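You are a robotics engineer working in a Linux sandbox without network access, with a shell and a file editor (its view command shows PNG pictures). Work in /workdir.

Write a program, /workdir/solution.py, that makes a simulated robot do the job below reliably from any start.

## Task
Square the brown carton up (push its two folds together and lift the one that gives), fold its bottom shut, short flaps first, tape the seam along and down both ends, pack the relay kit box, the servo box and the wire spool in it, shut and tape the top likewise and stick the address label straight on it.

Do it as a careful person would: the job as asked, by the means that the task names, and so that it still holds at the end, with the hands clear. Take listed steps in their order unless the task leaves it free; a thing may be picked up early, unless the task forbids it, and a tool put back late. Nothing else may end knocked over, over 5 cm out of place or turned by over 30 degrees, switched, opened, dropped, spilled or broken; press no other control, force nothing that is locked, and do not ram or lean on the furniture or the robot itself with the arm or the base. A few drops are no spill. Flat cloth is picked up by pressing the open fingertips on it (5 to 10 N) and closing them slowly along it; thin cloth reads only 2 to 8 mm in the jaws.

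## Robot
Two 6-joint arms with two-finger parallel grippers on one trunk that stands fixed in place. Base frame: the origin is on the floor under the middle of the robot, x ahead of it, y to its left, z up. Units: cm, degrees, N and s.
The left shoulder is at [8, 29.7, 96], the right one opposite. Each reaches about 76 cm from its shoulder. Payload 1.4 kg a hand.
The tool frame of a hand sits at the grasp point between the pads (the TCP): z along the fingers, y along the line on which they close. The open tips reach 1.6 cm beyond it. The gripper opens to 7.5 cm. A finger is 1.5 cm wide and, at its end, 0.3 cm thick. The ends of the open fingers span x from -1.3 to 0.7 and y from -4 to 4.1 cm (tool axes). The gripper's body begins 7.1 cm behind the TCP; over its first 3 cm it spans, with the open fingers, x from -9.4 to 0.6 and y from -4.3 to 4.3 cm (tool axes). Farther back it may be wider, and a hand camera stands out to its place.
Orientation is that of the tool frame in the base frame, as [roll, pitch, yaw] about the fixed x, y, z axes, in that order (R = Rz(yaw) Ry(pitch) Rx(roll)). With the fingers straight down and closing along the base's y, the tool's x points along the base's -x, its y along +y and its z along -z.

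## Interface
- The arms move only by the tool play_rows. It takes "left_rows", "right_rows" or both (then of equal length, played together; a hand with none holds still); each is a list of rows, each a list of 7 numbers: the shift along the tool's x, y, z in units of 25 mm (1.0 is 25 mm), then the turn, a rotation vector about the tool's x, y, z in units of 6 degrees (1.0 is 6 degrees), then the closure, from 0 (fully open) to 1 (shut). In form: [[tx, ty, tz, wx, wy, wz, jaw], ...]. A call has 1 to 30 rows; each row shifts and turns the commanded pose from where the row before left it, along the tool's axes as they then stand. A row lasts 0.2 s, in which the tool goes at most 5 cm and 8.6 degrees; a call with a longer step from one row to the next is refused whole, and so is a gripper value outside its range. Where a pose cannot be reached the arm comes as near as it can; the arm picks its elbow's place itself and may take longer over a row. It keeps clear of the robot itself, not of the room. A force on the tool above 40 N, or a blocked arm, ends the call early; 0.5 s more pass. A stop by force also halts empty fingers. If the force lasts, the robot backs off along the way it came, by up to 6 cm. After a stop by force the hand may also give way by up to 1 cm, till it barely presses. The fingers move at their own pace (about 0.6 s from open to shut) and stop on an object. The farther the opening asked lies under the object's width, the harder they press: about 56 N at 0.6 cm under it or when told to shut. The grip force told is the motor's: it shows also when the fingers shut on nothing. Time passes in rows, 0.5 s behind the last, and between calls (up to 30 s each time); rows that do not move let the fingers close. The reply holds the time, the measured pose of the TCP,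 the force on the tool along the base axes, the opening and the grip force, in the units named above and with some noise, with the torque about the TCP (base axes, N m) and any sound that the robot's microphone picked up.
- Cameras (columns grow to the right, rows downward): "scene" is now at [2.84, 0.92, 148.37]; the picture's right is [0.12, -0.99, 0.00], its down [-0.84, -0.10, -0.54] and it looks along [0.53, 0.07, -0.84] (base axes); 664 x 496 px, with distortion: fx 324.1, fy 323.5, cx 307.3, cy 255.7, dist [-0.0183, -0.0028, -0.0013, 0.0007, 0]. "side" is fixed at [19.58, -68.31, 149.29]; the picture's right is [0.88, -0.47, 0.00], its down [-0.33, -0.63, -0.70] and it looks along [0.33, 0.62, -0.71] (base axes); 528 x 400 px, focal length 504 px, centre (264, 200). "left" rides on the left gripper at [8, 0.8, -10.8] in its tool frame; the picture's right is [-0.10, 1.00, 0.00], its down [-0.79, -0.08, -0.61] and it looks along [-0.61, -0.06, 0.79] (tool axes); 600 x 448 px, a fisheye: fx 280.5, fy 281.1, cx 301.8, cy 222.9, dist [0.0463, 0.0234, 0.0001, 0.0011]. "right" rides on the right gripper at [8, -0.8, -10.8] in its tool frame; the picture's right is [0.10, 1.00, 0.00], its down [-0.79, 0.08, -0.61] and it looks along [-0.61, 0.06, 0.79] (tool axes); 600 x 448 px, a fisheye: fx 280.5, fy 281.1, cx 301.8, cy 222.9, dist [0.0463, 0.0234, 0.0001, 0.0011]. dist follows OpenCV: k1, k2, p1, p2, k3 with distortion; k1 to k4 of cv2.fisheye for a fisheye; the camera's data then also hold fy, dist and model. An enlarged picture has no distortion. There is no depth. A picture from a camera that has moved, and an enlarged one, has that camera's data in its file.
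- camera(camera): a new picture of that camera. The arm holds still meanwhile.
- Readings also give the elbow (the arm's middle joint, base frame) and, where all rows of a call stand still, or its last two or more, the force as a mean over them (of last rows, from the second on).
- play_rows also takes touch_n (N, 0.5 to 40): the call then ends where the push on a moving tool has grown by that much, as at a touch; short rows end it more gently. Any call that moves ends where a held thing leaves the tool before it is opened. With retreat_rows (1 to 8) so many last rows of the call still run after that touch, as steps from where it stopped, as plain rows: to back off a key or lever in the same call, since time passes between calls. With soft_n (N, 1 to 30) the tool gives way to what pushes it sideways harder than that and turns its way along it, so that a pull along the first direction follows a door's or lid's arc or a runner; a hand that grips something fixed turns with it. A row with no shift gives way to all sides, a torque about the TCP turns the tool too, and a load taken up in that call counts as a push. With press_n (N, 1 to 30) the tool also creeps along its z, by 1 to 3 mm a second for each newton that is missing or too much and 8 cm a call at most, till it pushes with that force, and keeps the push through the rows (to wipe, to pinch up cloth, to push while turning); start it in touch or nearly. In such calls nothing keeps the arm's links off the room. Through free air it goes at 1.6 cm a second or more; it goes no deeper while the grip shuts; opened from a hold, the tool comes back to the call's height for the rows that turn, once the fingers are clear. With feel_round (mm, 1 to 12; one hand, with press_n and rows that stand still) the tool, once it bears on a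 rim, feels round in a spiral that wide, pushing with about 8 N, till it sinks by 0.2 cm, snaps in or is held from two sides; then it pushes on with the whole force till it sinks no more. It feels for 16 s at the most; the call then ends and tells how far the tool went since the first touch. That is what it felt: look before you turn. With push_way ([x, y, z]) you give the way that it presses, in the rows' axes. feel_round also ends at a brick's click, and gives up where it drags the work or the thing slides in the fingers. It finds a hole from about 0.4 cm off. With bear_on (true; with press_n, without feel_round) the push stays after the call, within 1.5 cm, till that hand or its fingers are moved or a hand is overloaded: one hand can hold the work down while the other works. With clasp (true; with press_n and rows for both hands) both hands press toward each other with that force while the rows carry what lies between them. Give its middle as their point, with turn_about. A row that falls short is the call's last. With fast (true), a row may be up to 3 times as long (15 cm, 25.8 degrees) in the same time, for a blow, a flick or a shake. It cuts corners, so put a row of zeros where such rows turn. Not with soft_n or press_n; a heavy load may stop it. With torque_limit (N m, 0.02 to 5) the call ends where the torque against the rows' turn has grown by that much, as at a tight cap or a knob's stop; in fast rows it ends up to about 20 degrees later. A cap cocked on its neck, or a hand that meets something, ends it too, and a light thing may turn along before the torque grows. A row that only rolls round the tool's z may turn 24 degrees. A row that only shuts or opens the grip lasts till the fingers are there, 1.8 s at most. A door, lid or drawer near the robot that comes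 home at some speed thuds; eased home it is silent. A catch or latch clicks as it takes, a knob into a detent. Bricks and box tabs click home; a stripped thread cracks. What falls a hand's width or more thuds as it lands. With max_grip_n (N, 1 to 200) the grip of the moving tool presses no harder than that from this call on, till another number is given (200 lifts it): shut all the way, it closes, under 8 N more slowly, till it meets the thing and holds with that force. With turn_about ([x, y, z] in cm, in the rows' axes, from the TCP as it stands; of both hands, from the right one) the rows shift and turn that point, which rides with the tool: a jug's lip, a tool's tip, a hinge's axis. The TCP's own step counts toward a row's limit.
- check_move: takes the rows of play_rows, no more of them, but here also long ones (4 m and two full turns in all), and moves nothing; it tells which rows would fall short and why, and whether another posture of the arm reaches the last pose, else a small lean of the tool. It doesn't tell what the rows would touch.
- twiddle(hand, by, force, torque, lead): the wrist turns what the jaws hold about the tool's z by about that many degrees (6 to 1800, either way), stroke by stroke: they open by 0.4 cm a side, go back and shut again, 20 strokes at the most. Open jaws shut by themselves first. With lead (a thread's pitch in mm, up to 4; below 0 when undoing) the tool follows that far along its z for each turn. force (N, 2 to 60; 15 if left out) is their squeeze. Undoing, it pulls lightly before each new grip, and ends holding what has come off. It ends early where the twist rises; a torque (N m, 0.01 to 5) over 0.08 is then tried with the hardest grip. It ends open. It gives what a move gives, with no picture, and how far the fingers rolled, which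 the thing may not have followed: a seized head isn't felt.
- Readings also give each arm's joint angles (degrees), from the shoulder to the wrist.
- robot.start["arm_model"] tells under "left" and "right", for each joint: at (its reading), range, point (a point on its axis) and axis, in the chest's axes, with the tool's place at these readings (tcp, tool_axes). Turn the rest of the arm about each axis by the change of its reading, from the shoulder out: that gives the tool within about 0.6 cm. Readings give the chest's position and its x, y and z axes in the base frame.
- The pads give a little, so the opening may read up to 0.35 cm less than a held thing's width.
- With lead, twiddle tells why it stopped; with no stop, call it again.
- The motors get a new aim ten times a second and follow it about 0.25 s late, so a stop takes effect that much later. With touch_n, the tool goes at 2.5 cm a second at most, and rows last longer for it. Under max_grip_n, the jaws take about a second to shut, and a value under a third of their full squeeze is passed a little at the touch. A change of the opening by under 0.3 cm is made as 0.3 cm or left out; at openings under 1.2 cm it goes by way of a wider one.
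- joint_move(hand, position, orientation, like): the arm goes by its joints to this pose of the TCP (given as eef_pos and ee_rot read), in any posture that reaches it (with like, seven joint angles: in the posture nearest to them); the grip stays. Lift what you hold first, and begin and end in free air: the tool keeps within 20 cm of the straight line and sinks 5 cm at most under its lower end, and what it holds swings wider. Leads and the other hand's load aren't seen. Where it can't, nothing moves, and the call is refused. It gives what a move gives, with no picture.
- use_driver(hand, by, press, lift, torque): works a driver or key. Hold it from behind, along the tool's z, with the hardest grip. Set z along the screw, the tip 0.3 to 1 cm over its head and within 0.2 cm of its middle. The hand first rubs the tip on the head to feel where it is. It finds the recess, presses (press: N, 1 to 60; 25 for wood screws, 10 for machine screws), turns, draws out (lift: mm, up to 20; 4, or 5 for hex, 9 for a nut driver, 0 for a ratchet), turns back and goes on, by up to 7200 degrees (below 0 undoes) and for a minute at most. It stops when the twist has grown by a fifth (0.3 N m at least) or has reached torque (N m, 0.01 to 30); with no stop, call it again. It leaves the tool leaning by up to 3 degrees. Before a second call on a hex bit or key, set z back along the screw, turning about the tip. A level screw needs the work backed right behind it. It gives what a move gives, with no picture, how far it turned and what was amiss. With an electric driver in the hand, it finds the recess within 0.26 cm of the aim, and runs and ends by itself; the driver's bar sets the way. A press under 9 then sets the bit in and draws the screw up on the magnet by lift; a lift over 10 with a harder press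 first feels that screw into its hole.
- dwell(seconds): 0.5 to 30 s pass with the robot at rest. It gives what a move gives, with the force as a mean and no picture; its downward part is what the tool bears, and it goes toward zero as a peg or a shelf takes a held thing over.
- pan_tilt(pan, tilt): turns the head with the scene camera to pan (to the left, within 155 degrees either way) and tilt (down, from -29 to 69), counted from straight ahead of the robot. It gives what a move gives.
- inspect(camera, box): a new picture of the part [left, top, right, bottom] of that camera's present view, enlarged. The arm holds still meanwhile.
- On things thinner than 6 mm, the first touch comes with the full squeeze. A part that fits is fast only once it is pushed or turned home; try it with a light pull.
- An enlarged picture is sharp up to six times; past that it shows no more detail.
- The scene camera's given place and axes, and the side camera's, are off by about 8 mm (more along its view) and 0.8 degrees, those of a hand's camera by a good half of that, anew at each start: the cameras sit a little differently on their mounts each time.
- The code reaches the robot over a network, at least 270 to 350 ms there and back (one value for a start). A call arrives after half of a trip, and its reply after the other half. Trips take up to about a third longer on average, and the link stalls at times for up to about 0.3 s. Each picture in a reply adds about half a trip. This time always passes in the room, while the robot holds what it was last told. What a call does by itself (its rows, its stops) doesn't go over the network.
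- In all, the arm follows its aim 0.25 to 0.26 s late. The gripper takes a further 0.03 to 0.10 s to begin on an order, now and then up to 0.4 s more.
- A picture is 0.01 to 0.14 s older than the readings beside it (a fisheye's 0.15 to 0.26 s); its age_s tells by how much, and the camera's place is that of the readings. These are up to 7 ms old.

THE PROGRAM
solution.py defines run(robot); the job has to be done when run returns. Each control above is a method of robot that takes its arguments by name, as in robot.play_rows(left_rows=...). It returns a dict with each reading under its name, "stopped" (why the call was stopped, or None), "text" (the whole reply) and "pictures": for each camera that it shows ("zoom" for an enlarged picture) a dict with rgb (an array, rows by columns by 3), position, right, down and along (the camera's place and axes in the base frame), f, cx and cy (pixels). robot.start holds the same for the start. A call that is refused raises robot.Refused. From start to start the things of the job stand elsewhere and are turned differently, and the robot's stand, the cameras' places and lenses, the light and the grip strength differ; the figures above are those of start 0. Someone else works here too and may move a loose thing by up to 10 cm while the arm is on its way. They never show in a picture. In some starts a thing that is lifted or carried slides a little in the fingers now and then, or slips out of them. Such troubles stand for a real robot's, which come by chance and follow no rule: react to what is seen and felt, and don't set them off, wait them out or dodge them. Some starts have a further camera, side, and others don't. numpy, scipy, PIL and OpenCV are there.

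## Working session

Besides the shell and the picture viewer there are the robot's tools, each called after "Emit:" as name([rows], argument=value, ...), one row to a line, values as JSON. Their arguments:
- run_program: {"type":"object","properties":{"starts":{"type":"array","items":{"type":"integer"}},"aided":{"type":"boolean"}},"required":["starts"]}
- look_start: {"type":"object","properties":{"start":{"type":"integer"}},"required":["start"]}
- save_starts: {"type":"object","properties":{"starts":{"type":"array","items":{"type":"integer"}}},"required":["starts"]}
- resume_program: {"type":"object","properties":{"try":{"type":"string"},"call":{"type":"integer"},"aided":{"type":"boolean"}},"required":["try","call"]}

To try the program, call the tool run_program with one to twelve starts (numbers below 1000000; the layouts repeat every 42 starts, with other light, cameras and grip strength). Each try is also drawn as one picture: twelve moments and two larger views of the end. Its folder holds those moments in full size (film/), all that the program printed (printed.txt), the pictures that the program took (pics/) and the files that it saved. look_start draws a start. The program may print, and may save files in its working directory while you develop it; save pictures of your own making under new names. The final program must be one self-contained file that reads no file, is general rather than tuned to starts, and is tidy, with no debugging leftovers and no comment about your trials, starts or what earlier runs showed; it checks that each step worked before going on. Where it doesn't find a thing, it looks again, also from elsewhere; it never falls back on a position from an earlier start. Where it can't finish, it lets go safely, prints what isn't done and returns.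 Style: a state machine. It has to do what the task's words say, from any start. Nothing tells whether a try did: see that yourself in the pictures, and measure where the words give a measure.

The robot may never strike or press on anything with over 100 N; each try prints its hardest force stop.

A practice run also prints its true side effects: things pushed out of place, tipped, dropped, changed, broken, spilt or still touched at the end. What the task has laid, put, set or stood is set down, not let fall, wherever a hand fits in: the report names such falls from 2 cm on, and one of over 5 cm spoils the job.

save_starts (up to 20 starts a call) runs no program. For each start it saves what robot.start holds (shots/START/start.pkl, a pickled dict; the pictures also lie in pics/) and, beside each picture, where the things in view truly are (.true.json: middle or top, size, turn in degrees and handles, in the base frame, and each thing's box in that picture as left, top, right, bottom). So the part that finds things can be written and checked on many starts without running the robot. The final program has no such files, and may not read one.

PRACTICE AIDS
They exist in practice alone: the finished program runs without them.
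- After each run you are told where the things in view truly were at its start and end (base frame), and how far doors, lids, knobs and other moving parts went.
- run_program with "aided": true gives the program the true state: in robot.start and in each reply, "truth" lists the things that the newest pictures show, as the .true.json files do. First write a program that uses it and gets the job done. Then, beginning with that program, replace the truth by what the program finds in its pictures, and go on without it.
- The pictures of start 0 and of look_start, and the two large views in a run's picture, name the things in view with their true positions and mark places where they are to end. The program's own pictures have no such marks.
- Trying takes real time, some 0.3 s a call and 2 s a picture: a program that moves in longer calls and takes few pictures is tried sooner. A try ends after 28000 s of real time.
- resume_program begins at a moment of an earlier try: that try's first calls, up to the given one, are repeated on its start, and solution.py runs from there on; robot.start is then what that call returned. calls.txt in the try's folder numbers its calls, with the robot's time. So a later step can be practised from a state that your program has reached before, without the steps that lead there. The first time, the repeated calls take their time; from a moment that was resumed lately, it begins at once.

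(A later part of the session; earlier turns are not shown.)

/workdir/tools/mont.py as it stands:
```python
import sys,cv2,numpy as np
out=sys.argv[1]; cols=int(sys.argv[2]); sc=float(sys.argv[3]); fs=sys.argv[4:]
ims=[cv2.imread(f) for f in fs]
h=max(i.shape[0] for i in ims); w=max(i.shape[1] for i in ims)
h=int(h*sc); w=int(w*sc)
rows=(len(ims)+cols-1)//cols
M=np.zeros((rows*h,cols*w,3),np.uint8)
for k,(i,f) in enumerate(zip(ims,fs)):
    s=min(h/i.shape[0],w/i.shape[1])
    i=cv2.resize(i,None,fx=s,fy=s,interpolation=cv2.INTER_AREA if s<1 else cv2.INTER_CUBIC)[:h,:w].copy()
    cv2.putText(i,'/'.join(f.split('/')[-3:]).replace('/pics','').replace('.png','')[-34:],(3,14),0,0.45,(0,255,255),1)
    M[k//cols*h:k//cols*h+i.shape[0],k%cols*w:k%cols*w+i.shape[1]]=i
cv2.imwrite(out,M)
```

Emit:
run_program(starts=[110,112,118,119,120,121,122,123,124,125,126,127])

```text
start 110: the program ran to its end; ended at 1670 s after 594 calls; force stops 0; side effects: none; picture: runs/076_start110/film.png
truly, at the start (base frame, cm): relay kit box middle [46.6, 16.2, 75.5], turned -15.0 degrees; brown carton inside top [49.3, -5.8, 81.8], turned -131.0 degrees; servo box middle [34.2, 1.1, 75.7], turned -91.0 degrees; wire spool middle [36.7, 9.1, 75.6], turned 179.0 degrees; address label middle [64.6, 14.1, 81.5], turned -73.0 degrees; brown carton back bottom flap middle [36.2, -14.3, 75.1], turned to 0.0 degrees (shut 90.0, open 0.0); brown carton right bottom flap middle [34.6, -16.9, 74.4], turned to -0.0 degrees (shut 90.0, open 0.0); brown carton back wall middle [43.0, -20.1, 75.1], turned to 178.0 degrees (shut 90.0, open 0.0); brown carton right wall middle [41.0, -22.4, 74.4], turned to 2.0 degrees (shut 90.0, open 0.0); brown carton front bottom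 flap middle [46.0, -2.9, 74.2], turned to 0.0 degrees (shut 90.0, open 0.0); brown carton left bottom flap middle [48.2, -0.9, 74.8], turned to 0.0 degrees (shut 90.0, open 0.0); brown carton left wall middle [54.7, -6.4, 74.8], turned to 2.0 degrees (shut 90.0, open 0.0); brown carton back top flap middle [49.7, -25.9, 75.1], turned to 0.0 degrees (shut 90.0, open 0.0); brown carton right top flap middle [47.5, -27.9, 74.4], turned to -0.0 degrees (shut 90.0, open 0.0); brown carton front top flap middle [59.5, -14.5, 74.2], turned to 0.0 degrees (shut 90.0, open 0.0); label feeder middle [67.1, 14.9, 77.7], turned -73.0 degrees
truly, at the end (base frame, cm): brown carton middle [49.1, -6.8, 79.2], turned -44.0 degrees; brown carton inside top [43.8, -12.4, 74.8], turned -44.0 degrees; servo box middle [40.3, -14.6, 76.3], turned -50.0 degrees; wire spool middle [44.9, -8.8, 76.2], turned 94.0 degrees; address label middle [45.8, -10.5, 84.5], turned -133.0 degrees
truly, parts that move: brown carton back bottom flap turns from 90 (shut) to 0 (open) degrees: 0 at the start, -13.9 to 90.4 on the way, 90 at the end; brown carton right bottom flap turns from 90 (shut) to 0 (open) degrees: -0 at the start, -1.9 to 151.2 on the way, 89.7 at the end; brown carton back wall turns from 90 (shut) to 0 (open) degrees: 178 at the start, 47.5 to 178 on the way, 91.4 at the end; brown carton right wall turns from 90 (shut) to 0 (open) degrees: 2 at the start, 2 to 132.5 on the way, 88.6 at the end; brown carton front bottom flap turns from 90 (shut) to 0 (open) degrees: 0 at the start, -5.5 to 90.4 on the way, 90 at the end; brown carton left bottom flap turns from 90 (shut) to 0 (open) degrees: 0 at the start, -11.6 to 144.2 on the way, 89.7 at the end; brown carton left wall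 turns from 90 (shut) to 0 (open) degrees: 2 at the start, 2 to 132.5 on the way, 88.6 at the end; brown carton back top flap turns from 90 (shut) to 0 (open) degrees: 0 at the start, -1 to 90.3 on the way, 89.9 at the end
stand_up: the carton has been moved
Done: the label is 1 degrees off the seam.

start 112: the program ran to its end; ended at 1575 s after 558 calls; force stops 1, the hardest at 40 N; side effects: none; picture: runs/076_start112/film.png
truly, at the start (base frame, cm): brown carton middle [34.4, -4.5, 74.2], turned -69.0 degrees; relay kit box middle [34.5, 34.5, 75.5], turned 58.0 degrees; brown carton inside top [30.2, -6.0, 81.8], turned -69.0 degrees; servo box middle [24.9, 19.8, 75.7], turned 87.0 degrees; wire spool middle [58.1, 17.8, 75.6], turned 157.0 degrees; address label middle [41.0, 19.7, 81.5], turned -87.0 degrees; brown carton left bottom flap middle [25.4, -4.6, 74.8], turned to 0.0 degrees (shut 90.0, open 0.0); brown carton left wall middle [33.4, -1.7, 74.8], turned to 2.0 degrees (shut 90.0, open 0.0); brown carton front bottom flap middle [26.1, -7.6, 74.2], turned to 0.0 degrees (shut 90.0, open 0.0); brown carton left top flap middle [41.3, 1.3, 74.8], turned to 0.0 degrees (shut 90.0, open 0.0); brown carton front top flap middle [42.7, -1.3, 74.2], turned to 0.0 degrees (shut 90.0, open 0.0); label feeder middle [43.6, 19.9, 77.7], turned -87.0 degrees; brown carton back bottom flap middle [31.4, -21.6, 75.1], turned to 0.0 degrees (shut 90.0, open 0.0); brown carton back wall middle [39.7, -18.5, 75.1], turned to 178.0 degrees (shut 90.0, open 0.0); brown carton right bottom flap middle [32.8, -24.3, 74.4], turned to -0.0 degrees (shut 90.0, open 0.0); brown carton right wall middle [40.8, -21.3, 74.4], turned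 to 2.0 degrees (shut 90.0, open 0.0)
truly, at the end (base frame, cm): brown carton middle [48.9, -9.2, 79.2], turned -47.0 degrees; relay kit box middle [49.9, -16.4, 76.2], turned -50.0 degrees; brown carton inside top [43.3, -14.4, 74.8], turned -47.0 degrees; servo box middle [39.9, -16.3, 76.3], turned -46.0 degrees; wire spool middle [45.6, -10.3, 76.2], turned 39.0 degrees; address label middle [45.6, -13.0, 84.5], turned -136.0 degrees
truly, parts that move: brown carton left bottom flap turns from 90 (shut) to 0 (open) degrees: 0 at the start, -0.5 to 147 on the way, 89.7 at the end; brown carton left wall turns from 90 (shut) to 0 (open) degrees: 2 at the start, 2 to 135 on the way, 88.4 at the end; brown carton front bottom flap turns from 90 (shut) to 0 (open) degrees: 0 at the start, -2.6 to 90.4 on the way, 90 at the end; brown carton left top flap turns from 90 (shut) to 0 (open) degrees: 0 at the start, -1.3 to 141.7 on the way, 90 at the end; brown carton front top flap turns from 90 (shut) to 0 (open) degrees: 0 at the start, -23.3 to 90.3 on the way, 90.3 at the end; brown carton back bottom flap turns from 90 (shut) to 0 (open) degrees: 0 at the start, -19.4 to 90.3 on the way, 90 at the end; brown carton back wall turns from 90 (shut) to 0 (open) degrees: 178 at the start, 45 to 178 on the way, 91.6 at the end; brown carton right bottom flap turns from 90 (shut) to 0 (open) degrees: -0 at the start, -0 to 149.3 on the way, 89.7 at the end
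Done: the label is 0 degrees off the seam.

start 118: the program ran to its end; ended at 1784 s after 612 calls; force stops 0; side effects: none; picture: runs/076_start118/film.png
truly, at the start (base frame, cm): relay kit box middle [50.8, 13.6, 75.5], turned 5.0 degrees; brown carton inside top [47.7, -7.5, 81.8], turned -111.0 degrees; servo box middle [34.7, 10.8, 75.7], turned 136.0 degrees; wire spool middle [58.7, 24.5, 75.6], turned -70.0 degrees; address label middle [60.5, 12.5, 81.5], turned -90.0 degrees; brown carton back bottom flap middle [38.3, -19.9, 75.1], turned to 0.0 degrees (shut 90.0, open 0.0); brown carton right bottom flap middle [37.6, -22.9, 74.4], turned to -0.0 degrees (shut 90.0, open 0.0); brown carton front bottom flap middle [43.6, -5.9, 74.2], turned to 0.0 degrees (shut 90.0, open 0.0); brown carton back wall middle [46.6, -23.1, 75.1], turned to 178.0 degrees (shut 90.0, open 0.0); brown carton left bottom flap middle [45.0, -3.2, 74.8], turned to 0.0 degrees (shut 90.0, open 0.0); brown carton right wall middle [45.6, -25.9, 74.4], turned to 2.0 degrees (shut 90.0, open 0.0); brown carton left wall middle [53.0, -6.2, 74.8], turned to 2.0 degrees (shut 90.0, open 0.0); brown carton back top flap middle [54.9, -26.2, 75.1], turned to 0.0 degrees (shut 90.0, open 0.0); brown carton right top flap middle [53.5, -28.9, 74.4], turned to -0.0 degrees (shut 90.0, open 0.0); brown carton front top flap middle [60.2, -12.2, 74.2], turned to 0.0 degrees (shut 90.0, open 0.0); brown carton left top flap middle [60.9, -9.2, 74.8], turned to 0.0 degrees (shut 90.0, open 0.0)
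truly, at the end (base frame, cm): brown carton middle [50.6, -6.7, 79.2], turned -43.0 degrees; relay kit box middle [52.3, -13.7, 76.2], turned 134.0 degrees; brown carton inside top [45.3, -12.3, 74.8], turned -43.0 degrees; wire spool middle [45.6, -7.2, 76.3], turned 144.0 degrees; address label middle [47.1, -10.3, 84.5], turned -133.0 degrees
truly, parts that move: brown carton back bottom flap turns from 90 (shut) to 0 (open) degrees: 0 at the start, -15.1 to 90.3 on the way, 90 at the end; brown carton right bottom flap turns from 90 (shut) to 0 (open) degrees: -0 at the start, -0 to 148.2 on the way, 89.7 at the end; brown carton front bottom flap turns from 90 (shut) to 0 (open) degrees: 0 at the start, -4.3 to 90.4 on the way, 90 at the end; brown carton back wall turns from 90 (shut) to 0 (open) degrees: 178 at the start, 45 to 178 on the way, 91 at the end; brown carton left bottom flap turns from 90 (shut) to 0 (open) degrees: 0 at the start, 0 to 143.8 on the way, 89.7 at the end; brown carton right wall turns from 90 (shut) to 0 (open) degrees: 2 at the start, 2 to 135 on the way, 89 at the end; brown carton left wall turns from 90 (shut) to 0 (open) degrees: 2 at the start, 2 to 135 on the way, 89 at the end; brown carton back top flap turns from 90 (shut) to 0 (open) degrees: 0 at the start, -0.1 to 90.3 on the way, 90 at the end
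Done: the label is 0 degrees off the seam.

start 119: the program ran to its end; ended at 1587 s after 561 calls; force stops 0; side effects: none; picture: runs/076_start119/film.png
truly, at the start (base frame, cm): brown carton middle [38.6, -9.0, 74.2], turned -89.0 degrees; relay kit box middle [46.1, 8.7, 75.5], turned -103.0 degrees; brown carton inside top [34.1, -9.1, 81.8], turned -89.0 degrees; servo box middle [33.3, 10.3, 75.7], turned 167.0 degrees; wire spool middle [35.7, 20.6, 75.6], turned -122.0 degrees; address label middle [59.9, 15.4, 81.5], turned -125.0 degrees; brown carton back wall middle [38.8, -24.0, 75.1], turned to 178.0 degrees (shut 90.0, open 0.0); brown carton back bottom flap middle [29.9, -24.1, 75.1], turned to 0.0 degrees (shut 90.0, open 0.0); brown carton right wall middle [38.8, -27.0, 74.4], turned to 2.0 degrees (shut 90.0, open 0.0); brown carton right bottom flap middle [30.3, -27.1, 74.4], turned to -0.0 degrees (shut 90.0, open 0.0); brown carton front bottom flap middle [29.7, -9.1, 74.2], turned to 0.0 degrees (shut 90.0, open 0.0); brown carton left wall middle [38.5, -6.0, 74.8], turned to 2.0 degrees (shut 90.0, open 0.0); brown carton left bottom flap middle [30.0, -6.1, 74.8], turned to 0.0 degrees (shut 90.0, open 0.0); brown carton back top flap middle [47.7, -23.8, 75.1], turned to 0.0 degrees (shut 90.0, open 0.0); brown carton front top flap middle [47.4, -8.9, 74.2], turned to 0.0 degrees (shut 90.0, open 0.0); brown carton left top flap middle [47.0, -5.9, 74.8], turned to 0.0 degrees (shut 90.0, open 0.0)
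truly, at the end (base frame, cm): brown carton middle [49.0, -6.4, 79.2], turned -43.0 degrees; relay kit box middle [50.8, -13.5, 76.2], turned -45.0 degrees; brown carton inside top [43.7, -11.9, 74.8], turned -43.0 degrees; servo box middle [40.1, -13.8, 76.3], turned 137.0 degrees; wire spool middle [44.9, -6.9, 76.3], turned -159.0 degrees; address label middle [45.0, -10.2, 84.6], turned -134.0 degrees
truly, parts that move: brown carton back wall turns from 90 (shut) to 0 (open) degrees: 178 at the start, 45 to 178 on the way, 91.5 at the end; brown carton back bottom flap turns from 90 (shut) to 0 (open) degrees: 0 at the start, -13.2 to 90.3 on the way, 90 at the end; brown carton right wall turns from 90 (shut) to 0 (open) degrees: 2 at the start, 2 to 135 on the way, 88.5 at the end; brown carton right bottom flap turns from 90 (shut) to 0 (open) degrees: -0 at the start, -0 to 146.9 on the way, 89.7 at the end; brown carton front bottom flap turns from 90 (shut) to 0 (open) degrees: 0 at the start, -1.7 to 90.3 on the way, 90 at the end; brown carton left wall turns from 90 (shut) to 0 (open) degrees: 2 at the start, 2 to 135 on the way, 88.5 at the end; brown carton left bottom flap turns from 90 (shut) to 0 (open) degrees: 0 at the start, -1.7 to 144.7 on the way, 89.7 at the end; brown carton back top flap turns from 90 (shut) to 0 (open) degrees: 0 at the start, -0.9 to 90.3 on the way, 90.1 at the end
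Done: the label is 0 degrees off the seam.

start 120: the program ran to its end; ended at 1776 s after 615 calls; force stops 0; side effects: none; picture: runs/076_start120/film.png
truly, at the start (base frame, cm): relay kit box middle [46.0, 28.1, 75.5], turned 68.0 degrees; brown carton inside top [45.5, -10.4, 81.8], turned -95.0 degrees; servo box middle [43.8, 15.2, 75.7], turned 72.0 degrees; wire spool middle [54.9, 13.2, 75.6], turned 113.0 degrees; address label middle [67.4, 12.8, 81.5], turned -129.0 degrees; brown carton front bottom flap middle [41.1, -10.0, 74.2], turned to 0.0 degrees (shut 90.0, open 0.0); brown carton left bottom flap middle [41.8, -7.1, 74.8], turned to 0.0 degrees (shut 90.0, open 0.0); brown carton back bottom flap middle [39.8, -25.0, 75.1], turned to 0.0 degrees (shut 90.0, open 0.0); brown carton right bottom flap middle [40.0, -28.0, 74.4], turned to -0.0 degrees (shut 90.0, open 0.0); brown carton left wall middle [50.2, -7.8, 74.8], turned to 2.0 degrees (shut 90.0, open 0.0); brown carton back wall middle [48.7, -25.7, 75.1], turned to 178.0 degrees (shut 90.0, open 0.0); brown carton right wall middle [48.4, -28.8, 74.4], turned to 2.0 degrees (shut 90.0, open 0.0); brown carton left top flap middle [58.7, -8.5, 74.8], turned to 0.0 degrees (shut 90.0, open 0.0); brown carton front top flap middle [58.8, -11.6, 74.2], turned to 0.0 degrees (shut 90.0, open 0.0); brown carton back top flap middle [57.5, -26.5, 75.1], turned to 0.0 degrees (shut 90.0, open 0.0); brown carton right top flap middle [56.9, -29.5, 74.4], turned to -0.0 degrees (shut 90.0, open 0.0)
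truly, at the end (base frame, cm): brown carton middle [53.6, -2.7, 79.2], turned -41.0 degrees; relay kit box middle [55.6, -9.8, 76.2], turned -45.0 degrees; brown carton inside top [48.6, -8.5, 74.8], turned -41.0 degrees; servo box middle [46.5, -12.5, 76.3], turned 144.0 degrees; wire spool middle [49.9, -4.1, 76.2], turned -13.0 degrees; address label middle [50.1, -6.7, 84.5], turned -130.0 degrees
truly, parts that move: brown carton front bottom flap turns from 90 (shut) to 0 (open) degrees: 0 at the start, -4.2 to 90.5 on the way, 90 at the end; brown carton left bottom flap turns from 90 (shut) to 0 (open) degrees: 0 at the start, 0 to 145.1 on the way, 89.7 at the end; brown carton back bottom flap turns from 90 (shut) to 0 (open) degrees: 0 at the start, -14.1 to 90.4 on the way, 90 at the end; brown carton right bottom flap turns from 90 (shut) to 0 (open) degrees: -0 at the start, -0 to 151.3 on the way, 89.7 at the end; brown carton left wall turns from 90 (shut) to 0 (open) degrees: 2 at the start, 2 to 134.8 on the way, 88.6 at the end; brown carton back wall turns from 90 (shut) to 0 (open) degrees: 178 at the start, 45.2 to 178 on the way, 91.4 at the end; brown carton right wall turns from 90 (shut) to 0 (open) degrees: 2 at the start, 2 to 134.8 on the way, 88.6 at the end; brown carton left top flap turns from 90 (shut) to 0 (open) degrees: 0 at the start, -0.6 to 143.1 on the way, 90 at the end
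true_up: there is no room to work on the carton
put: the servo box has slipped from the hand
Done: the label is 1 degrees off the seam.

start 121: the program ran to its end; ended at 1696 s after 583 calls; force stops 0; side effects: none; picture: runs/076_start121/film.png
truly, at the start (base frame, cm): relay kit box middle [43.4, 6.6, 75.5], turned -97.0 degrees; brown carton inside top [47.6, -13.1, 81.8], turned -88.0 degrees; servo box middle [42.7, 18.6, 75.7], turned -157.0 degrees; wire spool middle [53.0, 7.8, 75.6], turned 101.0 degrees; address label middle [66.9, 9.7, 81.5], turned -84.0 degrees; brown carton left bottom flap middle [43.5, -10.2, 74.8], turned to 0.0 degrees (shut 90.0, open 0.0); brown carton front bottom flap middle [43.2, -13.2, 74.2], turned to 0.0 degrees (shut 90.0, open 0.0); brown carton back bottom flap middle [43.7, -28.2, 75.1], turned to 0.0 degrees (shut 90.0, open 0.0); brown carton right bottom flap middle [44.2, -31.2, 74.4], turned to -0.0 degrees (shut 90.0, open 0.0); brown carton left wall middle [52.0, -9.9, 74.8], turned to 2.0 degrees (shut 90.0, open 0.0); brown carton back wall middle [52.6, -27.9, 75.1], turned to 178.0 degrees (shut 90.0, open 0.0); brown carton right wall middle [52.7, -30.9, 74.4], turned to 2.0 degrees (shut 90.0, open 0.0); brown carton left top flap middle [60.5, -9.6, 74.8], turned to 0.0 degrees (shut 90.0, open 0.0); brown carton front top flap middle [60.9, -12.6, 74.2], turned to 0.0 degrees (shut 90.0, open 0.0); label feeder middle [69.5, 10.0, 77.7], turned -84.0 degrees; brown carton back top flap middle [61.5, -27.6, 75.1], turned to 0.0 degrees (shut 90.0, open 0.0)
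truly, at the end (base frame, cm): brown carton middle [47.5, -4.2, 79.2], turned -40.0 degrees; relay kit box middle [49.6, -11.0, 76.2], turned -44.0 degrees; brown carton inside top [42.6, -10.1, 74.8], turned -40.0 degrees; servo box middle [39.2, -12.8, 76.3], turned 139.0 degrees; wire spool middle [41.8, -5.0, 76.3], turned -28.0 degrees; address label middle [44.2, -7.6, 84.5], turned -128.0 degrees
truly, parts that move: brown carton left bottom flap turns from 90 (shut) to 0 (open) degrees: 0 at the start, 0 to 141.8 on the way, 89.7 at the end; brown carton front bottom flap turns from 90 (shut) to 0 (open) degrees: 0 at the start, -5.6 to 90.3 on the way, 90 at the end; brown carton back bottom flap turns from 90 (shut) to 0 (open) degrees: 0 at the start, -14.2 to 90.3 on the way, 90 at the end; brown carton right bottom flap turns from 90 (shut) to 0 (open) degrees: -0 at the start, -0 to 146.6 on the way, 89.7 at the end; brown carton left wall turns from 90 (shut) to 0 (open) degrees: 2 at the start, 2 to 134.5 on the way, 88.7 at the end; brown carton back wall turns from 90 (shut) to 0 (open) degrees: 178 at the start, 45.5 to 178 on the way, 91.3 at the end; brown carton right wall turns from 90 (shut) to 0 (open) degrees: 2 at the start, 2 to 134.5 on the way, 88.7 at the end; brown carton left top flap turns from 90 (shut) to 0 (open) degrees: 0 at the start, -1.8 to 140.2 on the way, 90 at the end
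Done: the label is 1 degrees off the seam.

start 122: the program ran to its end; ended at 1604 s after 561 calls; force stops 0; side effects: none; picture: runs/076_start122/film.png
truly, at the start (base frame, cm): brown carton middle [45.7, -7.1, 74.2], turned -88.0 degrees; relay kit box middle [40.3, 12.3, 75.5], turned 83.0 degrees; brown carton inside top [41.3, -7.3, 81.8], turned -88.0 degrees; servo box middle [37.2, 29.9, 75.7], turned -163.0 degrees; wire spool middle [29.0, 18.2, 75.6], turned -153.0 degrees; address label middle [52.2, 17.3, 81.5], turned -71.0 degrees; brown carton front bottom flap middle [36.8, -7.4, 74.2], turned to 0.0 degrees (shut 90.0, open 0.0); brown carton left bottom flap middle [37.1, -4.4, 74.8], turned to 0.0 degrees (shut 90.0, open 0.0); brown carton back bottom flap middle [37.4, -22.4, 75.1], turned to 0.0 degrees (shut 90.0, open 0.0); brown carton right bottom flap middle [38.0, -25.4, 74.4], turned to -0.0 degrees (shut 90.0, open 0.0); brown carton left wall middle [45.6, -4.1, 74.8], turned to 2.0 degrees (shut 90.0, open 0.0); brown carton back wall middle [46.3, -22.1, 75.1], turned to 178.0 degrees (shut 90.0, open 0.0); brown carton right wall middle [46.4, -25.1, 74.4], turned to 2.0 degrees (shut 90.0, open 0.0); label feeder middle [54.6, 18.1, 77.7], turned -71.0 degrees; brown carton left top flap middle [54.1, -3.7, 74.8], turned to 0.0 degrees (shut 90.0, open 0.0); brown carton front top flap middle [54.6, -6.7, 74.2], turned to 0.0 degrees (shut 90.0, open 0.0)
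truly, at the end (base frame, cm): brown carton middle [52.4, -8.7, 79.2], turned -39.0 degrees; relay kit box middle [54.4, -15.1, 76.2], turned -40.0 degrees; brown carton inside top [47.5, -14.6, 74.8], turned -39.0 degrees; servo box middle [44.7, -17.6, 76.3], turned 140.0 degrees; wire spool middle [48.5, -9.7, 76.2], turned 175.0 degrees; address label middle [46.5, -16.8, 84.5], turned -129.0 degrees
truly, parts that move: brown carton front bottom flap turns from 90 (shut) to 0 (open) degrees: 0 at the start, -1.2 to 90.3 on the way, 90 at the end; brown carton left bottom flap turns from 90 (shut) to 0 (open) degrees: 0 at the start, 0 to 147.5 on the way, 89.7 at the end; brown carton back bottom flap turns from 90 (shut) to 0 (open) degrees: 0 at the start, -20.4 to 90.3 on the way, 90 at the end; brown carton right bottom flap turns from 90 (shut) to 0 (open) degrees: -0 at the start, -0 to 147.9 on the way, 89.7 at the end; brown carton left wall turns from 90 (shut) to 0 (open) degrees: 2 at the start, 2 to 134.1 on the way, 87.4 at the end; brown carton back wall turns from 90 (shut) to 0 (open) degrees: 178 at the start, 45.9 to 178 on the way, 92.6 at the end; brown carton right wall turns from 90 (shut) to 0 (open) degrees: 2 at the start, 2 to 134.1 on the way, 87.4 at the end; brown carton left top flap turns from 90 (shut) to 0 (open) degrees: 0 at the start, -1.1 to 145.2 on the way, 90 at the end
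Done: the label is 0 degrees off the seam.

start 123: the program ran to its end; ended at 1569 s after 557 calls; force stops 0; side effects: none; picture: runs/076_start123/film.png
truly, at the start (base frame, cm): brown carton middle [44.5, -8.5, 74.2], turned -90.0 degrees; relay kit box middle [45.6, 21.3, 75.5], turned -139.0 degrees; brown carton inside top [40.0, -8.5, 81.8], turned -90.0 degrees; servo box middle [30.1, 21.6, 75.7], turned -2.0 degrees; wire spool middle [33.1, 6.5, 75.6], turned 139.0 degrees; address label middle [55.5, 12.5, 81.5], turned -90.0 degrees; brown carton left bottom flap middle [36.0, -5.5, 74.8], turned to 0.0 degrees (shut 90.0, open 0.0); brown carton front bottom flap middle [35.6, -8.5, 74.2], turned to 0.0 degrees (shut 90.0, open 0.0); brown carton left wall middle [44.5, -5.5, 74.8], turned to 2.0 degrees (shut 90.0, open 0.0); brown carton back bottom flap middle [35.6, -23.5, 75.1], turned to 0.0 degrees (shut 90.0, open 0.0); brown carton right bottom flap middle [36.0, -26.5, 74.4], turned to -0.0 degrees (shut 90.0, open 0.0); brown carton back wall middle [44.5, -23.5, 75.1], turned to 178.0 degrees (shut 90.0, open 0.0); brown carton right wall middle [44.5, -26.5, 74.4], turned to 2.0 degrees (shut 90.0, open 0.0); brown carton left top flap middle [53.0, -5.5, 74.8], turned to 0.0 degrees (shut 90.0, open 0.0); brown carton front top flap middle [53.4, -8.5, 74.2], turned to 0.0 degrees (shut 90.0, open 0.0); brown carton back top flap middle [53.4, -23.5, 75.1], turned to 0.0 degrees (shut 90.0, open 0.0)
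truly, at the end (base frame, cm): brown carton middle [50.0, -7.4, 79.2], turned -42.0 degrees; relay kit box middle [51.5, -14.3, 76.2], turned -45.0 degrees; brown carton inside top [44.8, -13.1, 74.8], turned -42.0 degrees; servo box middle [41.2, -15.1, 76.3], turned -43.0 degrees; wire spool middle [45.8, -8.7, 76.2], turned 15.0 degrees; address label middle [43.3, -14.8, 84.5], turned -132.0 degrees
truly, parts that move: brown carton left bottom flap turns from 90 (shut) to 0 (open) degrees: 0 at the start, 0 to 144.1 on the way, 89.7 at the end; brown carton front bottom flap turns from 90 (shut) to 0 (open) degrees: 0 at the start, -1.3 to 90.3 on the way, 90 at the end; brown carton left wall turns from 90 (shut) to 0 (open) degrees: 2 at the start, 2 to 135 on the way, 88.7 at the end; brown carton back bottom flap turns from 90 (shut) to 0 (open) degrees: 0 at the start, -16.7 to 90.3 on the way, 90 at the end; brown carton right bottom flap turns from 90 (shut) to 0 (open) degrees: -0 at the start, -0 to 148.6 on the way, 89.7 at the end; brown carton back wall turns from 90 (shut) to 0 (open) degrees: 178 at the start, 45 to 178 on the way, 91.3 at the end; brown carton right wall turns from 90 (shut) to 0 (open) degrees: 2 at the start, 2 to 135 on the way, 88.7 at the end; brown carton left top flap turns from 90 (shut) to 0 (open) degrees: 0 at the start, -1.4 to 142.9 on the way, 90 at the end
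pick: the flap was missed
Done: the label is 0 degrees off the seam.

start 124: the program ran to its end; ended at 1962 s after 694 calls; force stops 1, the hardest at 65 N; side effects: none; picture: runs/076_start124/film.png
truly, at the start (base frame, cm): brown carton middle [38.7, 2.3, 74.2], turned -97.0 degrees; relay kit box middle [34.1, 21.4, 75.5], turned 162.0 degrees; brown carton inside top [34.3, 2.9, 81.8], turned -97.0 degrees; servo box middle [33.3, 32.9, 75.7], turned -94.0 degrees; wire spool middle [21.5, 30.6, 75.6], turned 92.0 degrees; address label middle [45.4, 28.8, 81.5], turned -101.0 degrees; brown carton left bottom flap middle [30.7, 6.4, 74.8], turned to 0.0 degrees (shut 90.0, open 0.0); brown carton front bottom flap middle [29.9, 3.4, 74.2], turned to 0.0 degrees (shut 90.0, open 0.0); brown carton left wall middle [39.1, 5.3, 74.8], turned to 2.0 degrees (shut 90.0, open 0.0); brown carton back bottom flap middle [28.0, -11.4, 75.1], turned to 0.0 degrees (shut 90.0, open 0.0); brown carton back wall middle [36.8, -12.5, 75.1], turned to 178.0 degrees (shut 90.0, open 0.0); brown carton left top flap middle [47.5, 4.2, 74.8], turned to 0.0 degrees (shut 90.0, open 0.0); label feeder middle [47.9, 28.3, 77.7], turned -101.0 degrees; brown carton front top flap middle [47.5, 1.2, 74.2], turned to 0.0 degrees (shut 90.0, open 0.0); brown carton back top flap middle [45.6, -13.7, 75.1], turned to 0.0 degrees (shut 90.0, open 0.0); leaflet middle [66.9, -2.7, 87.3], turned -92.0 degrees
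truly, at the end (base frame, cm): brown carton middle [46.7, -3.2, 79.2], turned -46.0 degrees; relay kit box middle [48.0, -10.2, 76.2], turned -49.0 degrees; brown carton inside top [41.2, -8.5, 74.8], turned -46.0 degrees; servo box middle [37.2, -10.5, 76.3], turned 132.0 degrees; wire spool middle [43.3, -3.7, 76.2], turned 91.0 degrees; address label middle [39.4, -10.8, 84.6], turned -135.0 degrees
truly, parts that move: brown carton left bottom flap turns from 90 (shut) to 0 (open) degrees: 0 at the start, 0 to 144.7 on the way, 89.7 at the end; brown carton front bottom flap turns from 90 (shut) to 0 (open) degrees: 0 at the start, -2.6 to 90.4 on the way, 90 at the end; brown carton left wall turns from 90 (shut) to 0 (open) degrees: 2 at the start, 2 to 133.7 on the way, 88.5 at the end; brown carton back bottom flap turns from 90 (shut) to 0 (open) degrees: 0 at the start, -17 to 90.3 on the way, 90 at the end; brown carton back wall turns from 90 (shut) to 0 (open) degrees: 178 at the start, 46.3 to 178 on the way, 91.5 at the end; brown carton left top flap turns from 90 (shut) to 0 (open) degrees: 0 at the start, -1.3 to 144.3 on the way, 89.9 at the end; brown carton front top flap turns from 90 (shut) to 0 (open) degrees: 0 at the start, -19.7 to 90.3 on the way, 90.2 at the end; brown carton back top flap turns from 90 (shut) to 0 (open) degrees: 0 at the start, 0 to 90.3 on the way, 90 at the end
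true_up: an arm is blocked
shift: the relay kit box is not where it was
shift: the relay kit box was missed
tape: the gun has slipped in the hand
tape: the gun is held up
Done: the label is 1 degrees off the seam.

start 125: the program ran to its end; ended at 1789 s after 630 calls; force stops 0; side effects: none; picture: runs/076_start125/film.png
truly, at the start (base frame, cm): brown carton middle [40.4, -10.2, 74.2], turned -103.0 degrees; relay kit box middle [38.3, 7.4, 75.5], turned -64.0 degrees; brown carton inside top [36.0, -9.2, 81.8], turned -103.0 degrees; servo box middle [34.7, 32.0, 75.7], turned -86.0 degrees; wire spool middle [47.0, 17.4, 75.6], turned -89.0 degrees; address label middle [60.2, 14.5, 81.5], turned -119.0 degrees; brown carton left bottom flap middle [32.7, -5.4, 74.8], turned to 0.0 degrees (shut 90.0, open 0.0); brown carton front bottom flap middle [31.7, -8.2, 74.2], turned to 0.0 degrees (shut 90.0, open 0.0); brown carton left wall middle [41.0, -7.3, 74.8], turned to 2.0 degrees (shut 90.0, open 0.0); brown carton back bottom flap middle [28.4, -22.9, 75.1], turned to 0.0 degrees (shut 90.0, open 0.0); brown carton right bottom flap middle [28.1, -25.9, 74.4], turned to -0.0 degrees (shut 90.0, open 0.0); brown carton back wall middle [37.0, -24.8, 75.1], turned to 178.0 degrees (shut 90.0, open 0.0); brown carton right wall middle [36.4, -27.8, 74.4], turned to 2.0 degrees (shut 90.0, open 0.0); brown carton left top flap middle [49.3, -9.2, 74.8], turned to 0.0 degrees (shut 90.0, open 0.0); brown carton front top flap middle [49.0, -12.2, 74.2], turned to 0.0 degrees (shut 90.0, open 0.0); label feeder middle [62.5, 13.3, 77.7], turned -119.0 degrees
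truly, at the end (base frame, cm): brown carton middle [50.5, -6.2, 79.2], turned -43.0 degrees; relay kit box middle [52.5, -13.3, 76.2], turned -46.0 degrees; brown carton inside top [45.3, -11.9, 74.8], turned -43.0 degrees; servo box middle [41.5, -14.2, 76.3], turned -44.0 degrees; wire spool middle [47.0, -7.2, 76.2], turned 140.0 degrees; address label middle [43.1, -13.9, 84.5], turned -133.0 degrees
truly, parts that move: brown carton left bottom flap turns from 90 (shut) to 0 (open) degrees: 0 at the start, 0 to 141.7 on the way, 89.7 at the end; brown carton front bottom flap turns from 90 (shut) to 0 (open) degrees: 0 at the start, -1.5 to 90.3 on the way, 90 at the end; brown carton left wall turns from 90 (shut) to 0 (open) degrees: 2 at the start, 2 to 135 on the way, 89.6 at the end; brown carton back bottom flap turns from 90 (shut) to 0 (open) degrees: 0 at the start, -15.7 to 90.3 on the way, 90 at the end; brown carton right bottom flap turns from 90 (shut) to 0 (open) degrees: -0 at the start, -0 to 144.7 on the way, 89.7 at the end; brown carton back wall turns from 90 (shut) to 0 (open) degrees: 178 at the start, 45 to 178 on the way, 90.4 at the end; brown carton right wall turns from 90 (shut) to 0 (open) degrees: 2 at the start, 2 to 135 on the way, 89.6 at the end; brown carton left top flap turns from 90 (shut) to 0 (open) degrees: 0 at the start, -1.3 to 139.5 on the way, 90 at the end
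square_up: the carton stayed flat
put: the relay kit box has slipped from the hand
pick: the relay kit box is not where it was
Done: the label is 1 degrees off the seam.

start 126: the program ran to its end; ended at 1575 s after 572 calls; force stops 1, the hardest at 46 N; side effects: none; picture: runs/076_start126/film.png
truly, at the start (base frame, cm): brown carton middle [43.0, -1.1, 74.2], turned -68.0 degrees; relay kit box middle [44.2, 27.8, 75.5], turned -30.0 degrees; brown carton inside top [38.8, -2.7, 81.8], turned -68.0 degrees; servo box middle [62.7, 29.7, 75.7], turned -36.0 degrees; wire spool middle [33.9, 23.0, 75.6], turned 68.0 degrees; address label middle [56.9, 17.0, 81.5], turned -90.0 degrees; brown carton left bottom flap middle [33.9, -1.5, 74.8], turned to 0.0 degrees (shut 90.0, open 0.0); brown carton front bottom flap middle [34.7, -4.4, 74.2], turned to 0.0 degrees (shut 90.0, open 0.0); brown carton left wall middle [41.8, 1.7, 74.8], turned to 2.0 degrees (shut 90.0, open 0.0); brown carton back bottom flap middle [40.4, -18.3, 75.1], turned to 0.0 degrees (shut 90.0, open 0.0); brown carton right bottom flap middle [41.8, -20.9, 74.4], turned to -0.0 degrees (shut 90.0, open 0.0); brown carton back wall middle [48.6, -15.0, 75.1], turned to 178.0 degrees (shut 90.0, open 0.0); brown carton right wall middle [49.7, -17.8, 74.4], turned to 2.0 degrees (shut 90.0, open 0.0); brown carton left top flap middle [49.7, 4.9, 74.8], turned to 0.0 degrees (shut 90.0, open 0.0); brown carton front top flap middle [51.2, 2.3, 74.2], turned to 0.0 degrees (shut 90.0, open 0.0); brown carton back top flap middle [56.8, -11.6, 75.1], turned to 0.0 degrees (shut 90.0, open 0.0)
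truly, at the end (base frame, cm): brown carton middle [50.9, -6.5, 79.2], turned -45.0 degrees; brown carton inside top [45.4, -11.9, 74.8], turned -45.0 degrees; servo box middle [41.7, -14.4, 76.3], turned -47.0 degrees; wire spool middle [46.8, -7.5, 76.2], turned 28.0 degrees; address label middle [47.7, -10.0, 84.6], turned -136.0 degrees
truly, parts that move: brown carton left bottom flap turns from 90 (shut) to 0 (open) degrees: 0 at the start, 0 to 148.8 on the way, 89.7 at the end; brown carton front bottom flap turns from 90 (shut) to 0 (open) degrees: 0 at the start, -0.2 to 90.4 on the way, 90 at the end; brown carton left wall turns from 90 (shut) to 0 (open) degrees: 2 at the start, 2 to 133.8 on the way, 87.6 at the end; brown carton back bottom flap turns from 90 (shut) to 0 (open) degrees: 0 at the start, -12.7 to 90.3 on the way, 90 at the end; brown carton right bottom flap turns from 90 (shut) to 0 (open) degrees: -0 at the start, -0 to 148.9 on the way, 89.7 at the end; brown carton back wall turns from 90 (shut) to 0 (open) degrees: 178 at the start, 46.2 to 178 on the way, 92.4 at the end; brown carton right wall turns from 90 (shut) to 0 (open) degrees: 2 at the start, 2 to 133.8 on the way, 87.6 at the end; brown carton left top flap turns from 90 (shut) to 0 (open) degrees: 0 at the start, -0.1 to 143.3 on the way, 90 at the end
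Done: the label is 1 degrees off the seam.

start 127: the program ran to its end; ended at 1150 s after 469 calls; force stops 0; side effects: none; picture: runs/076_start127/film.png
truly, at the start (base frame, cm): relay kit box middle [48.1, 17.3, 75.5], turned -75.0 degrees; brown carton inside top [49.4, -6.6, 81.8], turned -108.0 degrees; servo box middle [38.6, 17.2, 75.7], turned 132.0 degrees; wire spool middle [33.8, 4.4, 75.6], turned 9.0 degrees; address label middle [60.1, 17.9, 81.5], turned -90.0 degrees; brown carton back bottom flap middle [40.6, -19.5, 75.1], turned to 0.0 degrees (shut 90.0, open 0.0); brown carton right bottom flap middle [40.1, -22.5, 74.4], turned to -0.0 degrees (shut 90.0, open 0.0); brown carton left bottom flap middle [46.4, -2.5, 74.8], turned to 0.0 degrees (shut 90.0, open 0.0); brown carton front bottom flap middle [45.2, -5.3, 74.2], turned to 0.0 degrees (shut 90.0, open 0.0); brown carton back wall middle [49.1, -22.2, 75.1], turned to 178.0 degrees (shut 90.0, open 0.0); label feeder middle [62.7, 17.9, 77.7], turned -90.0 degrees; brown carton right wall middle [48.1, -25.1, 74.4], turned to 2.0 degrees (shut 90.0, open 0.0); brown carton left wall middle [54.5, -5.1, 74.8], turned to 2.0 degrees (shut 90.0, open 0.0); brown carton back top flap middle [57.5, -25.0, 75.1], turned to 0.0 degrees (shut 90.0, open 0.0); brown carton front top flap middle [62.1, -10.7, 74.2], turned to 0.0 degrees (shut 90.0, open 0.0); brown carton left top flap middle [62.6, -7.7, 74.8], turned to 0.0 degrees (shut 90.0, open 0.0)
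truly, at the end (base frame, cm): brown carton middle [41.3, 1.8, 79.2], turned 48.0 degrees; relay kit box middle [48.2, 3.5, 76.2], turned 47.0 degrees; brown carton inside top [47.0, -3.4, 74.8], turned 48.0 degrees; servo box middle [51.7, -5.3, 76.3], turned 52.0 degrees; wire spool middle [32.9, 5.0, 75.6], turned 6.0 degrees; address label middle [60.1, 17.9, 81.5], turned -90.0 degrees
truly, parts that move: brown carton back bottom flap turns from 90 (shut) to 0 (open) degrees: 0 at the start, -14.6 to 90.4 on the way, 89.9 at the end; brown carton right bottom flap turns from 90 (shut) to 0 (open) degrees: -0 at the start, -0 to 150.6 on the way, 89.8 at the end; brown carton left bottom flap turns from 90 (shut) to 0 (open) degrees: 0 at the start, 0 to 147.8 on the way, 89.8 at the end; brown carton front bottom flap turns from 90 (shut) to 0 (open) degrees: 0 at the start, -6.7 to 90.4 on the way, 90.1 at the end; brown carton back wall turns from 90 (shut) to 0 (open) degrees: 178 at the start, 45 to 178 on the way, 92.1 at the end; brown carton right wall turns from 90 (shut) to 0 (open) degrees: 2 at the start, 2 to 135 on the way, 87.9 at the end; brown carton left wall turns from 90 (shut) to 0 (open) degrees: 2 at the start, 2 to 135 on the way, 87.9 at the end; brown carton back top flap turns from 90 (shut) to 0 (open) degrees: 0 at the start, -2.4 to 4 on the way, -0.1 at the end
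pick: the wire spool is not to be seen
pick: the wire spool is not to be seen
pick: the wire spool is not to be seen
pick: the wire spool is not to be seen
Not done: the step "pick" and those after it.
```

```bash
cd /workdir
python3 tools/mont.py view/m.png 4 0.45 $(for n in 110 112 118 119 120 121 122 123 124 125 126 127; do ls runs/076_start$n/pics/*zoom.png | tail -1; done)
```

```text
(no output)
```

View /workdir/view/m.png

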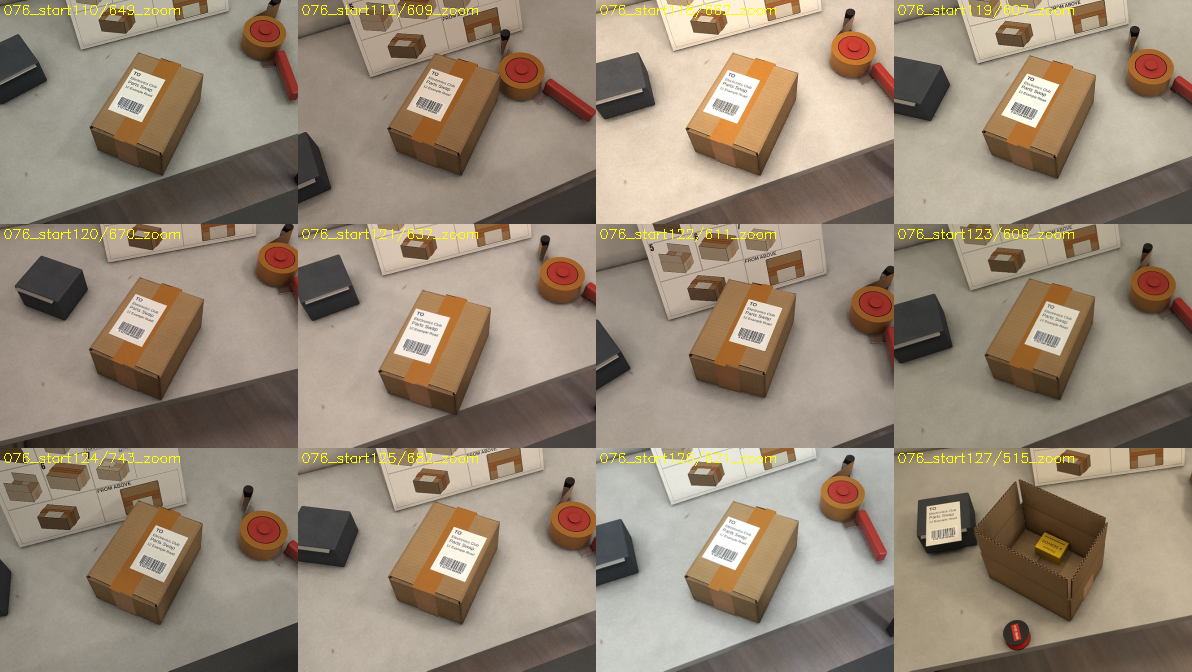

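```bash
cd /workdir; sed -n '/^def find_item/,/^def find_near/p' src/e_things.py; sed -n 1,30p src/e_things.py; sed -n '/starts = \[np.r_\[middle/,$p' src/d_shot.py; ls runs/076_start127/pics/*.png | sed 's/.*pics\///' | tail -62 | head -32 | tr '\n' ' '
```

```text
def find_item(shot, name, floor=0.0, within=0.45):
    mask = shot.colour(ITEMS[name][0])
    if name == SPOOL:
        body = opened(closed(mask | shot.colour('dark') & shot.free, 1), 1)
        parts = ndimage.label(body)[0]
        mask = body & np.isin(parts, np.flatnonzero(np.bincount(parts[mask], minlength=1) > 10))
        for roll in shot.blobs(opened(shot.colour('tape'), 1), 60, 240):
            mask &= ~shot.inside(roll)
    fits = [shot.fit(blob, item_shape(name, floor), range(0, 180, 15)) for blob in shot.blobs(closed(mask, 2), 12, 400)[:6]]
    return best_of(fits, within)


def find_label(shot):
    """The label on its feeder, heading away from its free end."""
    fits = []
    for feeder in shot.blobs(opened(shot.colour('dark'), 1), 110, 520):
        radius = 0.45 * shot.scale(np.r_[shot.ground(feeder).mean(0), TABLE])
        paper = opened(closed(shot.inside(feeder) & (shot.light > -0.35), radius), 2 * radius)
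        for blob in shot.blobs(paper, 60, 120, TABLE + FEED_HEIGHT):
            place, misfit = shot.fit(blob, cuboid(LABEL, FEED_HEIGHT * Z), range(0, 180, 15))
            ends = [placed(cuboid(vec(5, 6, 3.75), vec(3.3, 0, 3.75)), place + vec(0, 0, a)) for a in (0, 180)]
            place[2] = wrap(place[2] + 180 * np.argmin([np.abs(shot.misfit(feeder, end)).mean() for end in ends]))
            fits.append((place, misfit))
    return best_of(fits, 0.45)


def find_gun(shot):
    """The tape gun lying on its side."""
    drum, grip = cylinder(ROLL_RADIUS, 2.4, ROLL + GUN_HEIGHT * Z), cuboid(HANDLE, GUN_HEIGHT * Z)
    fits = []
    for roll in shot.blobs(opened(shot.colour('tape'), 1), 80, 240):
        for handle in shot.blobs(opened(shot.colour('red'), 1), 20, 110):
            a, b = (shot.ground((blob.min(0) + blob.max(0)) / 2, TABLE + GUN_HEIGHT) for blob in (handle, roll))
            if 10 < np.linalg.norm(b - a) < 16:
                fit = optimize.least_squares(
                    lambda place: np.r_[shot.misfit(roll, placed(drum, place)), shot.misfit(handle, placed(grip, place))],
                    np.r_[a, heading(b - a) - heading(ROLL)], loss='cauchy', f_scale=0.3)
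                fits.append((fit.x, np.abs(fit.fun).mean()))
    return best_of(fits, 0.6)


def find_near(shot, name, place):
# ---------------------------------------------------------------- finding the things on the table

ITEMS = {'relay kit box': ('blue', vec(4.1, 2.6, 1.5)), 'servo box': ('yellow', vec(3.2, 2.3, 1.7)),
         'wire spool': ('red', vec(2.6, 2.6, 1.6))}     # colour and half sizes
SPOOL = 'wire spool'
LABEL = vec(5.7, 3.8, 0)
FEED_HEIGHT = 7.5
HANDLE, ROLL = vec(6.2, 1.0, 2.0), vec(12.9, 1.45, 0)   # the gun, from the middle of its handle, x toward the nose
GUN_HEIGHT, ROLL_RADIUS = 2.9, 5.3


def best_of(fits, within):
    fits = [fit for fit in fits if fit[1] < within]
    return min(fits, key=lambda fit: fit[1])[0] if fits else None


def first_found(places):
    return next((place for place in places if place is not None), None)


def closed(mask, radius):
    return cv2.morphologyEx(mask.astype(np.uint8), cv2.MORPH_CLOSE, disc(radius)) > 0


def opened(mask, radius):
    return cv2.morphologyEx(mask.astype(np.uint8), cv2.MORPH_OPEN, disc(radius)) > 0


def item_shape(name, floor=0.0):
    half = ITEMS[name][1]
        starts = [np.r_[middle - (rz(a) @ shape.mean(0))[:2], a] for a in headings]
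        best = optimize.least_squares(misfit, min(starts, key=lambda place: misfit(place).std()), loss='cauchy', f_scale=0.3)
        return best.x, float(np.abs(best.fun).sum() / np.isinf(most).sum())


409_scene.png 410_zoom.png 411_zoom.png 413_scene.png 415_scene.png 417_scene.png 419_scene.png 420_zoom.png 422_scene.png 423_zoom.png 425_scene.png 426_zoom.png 428_scene.png 429_zoom.png 431_scene.png 432_zoom.png 435_scene.png 436_zoom.png 440_scene.png 441_zoom.png 444_scene.png 445_zoom.png 446_zoom.png 448_scene.png 450_scene.png 452_scene.png 454_scene.png 455_zoom.png 457_scene.png 458_zoom.png 460_scene.png 461_zoom.png 
```

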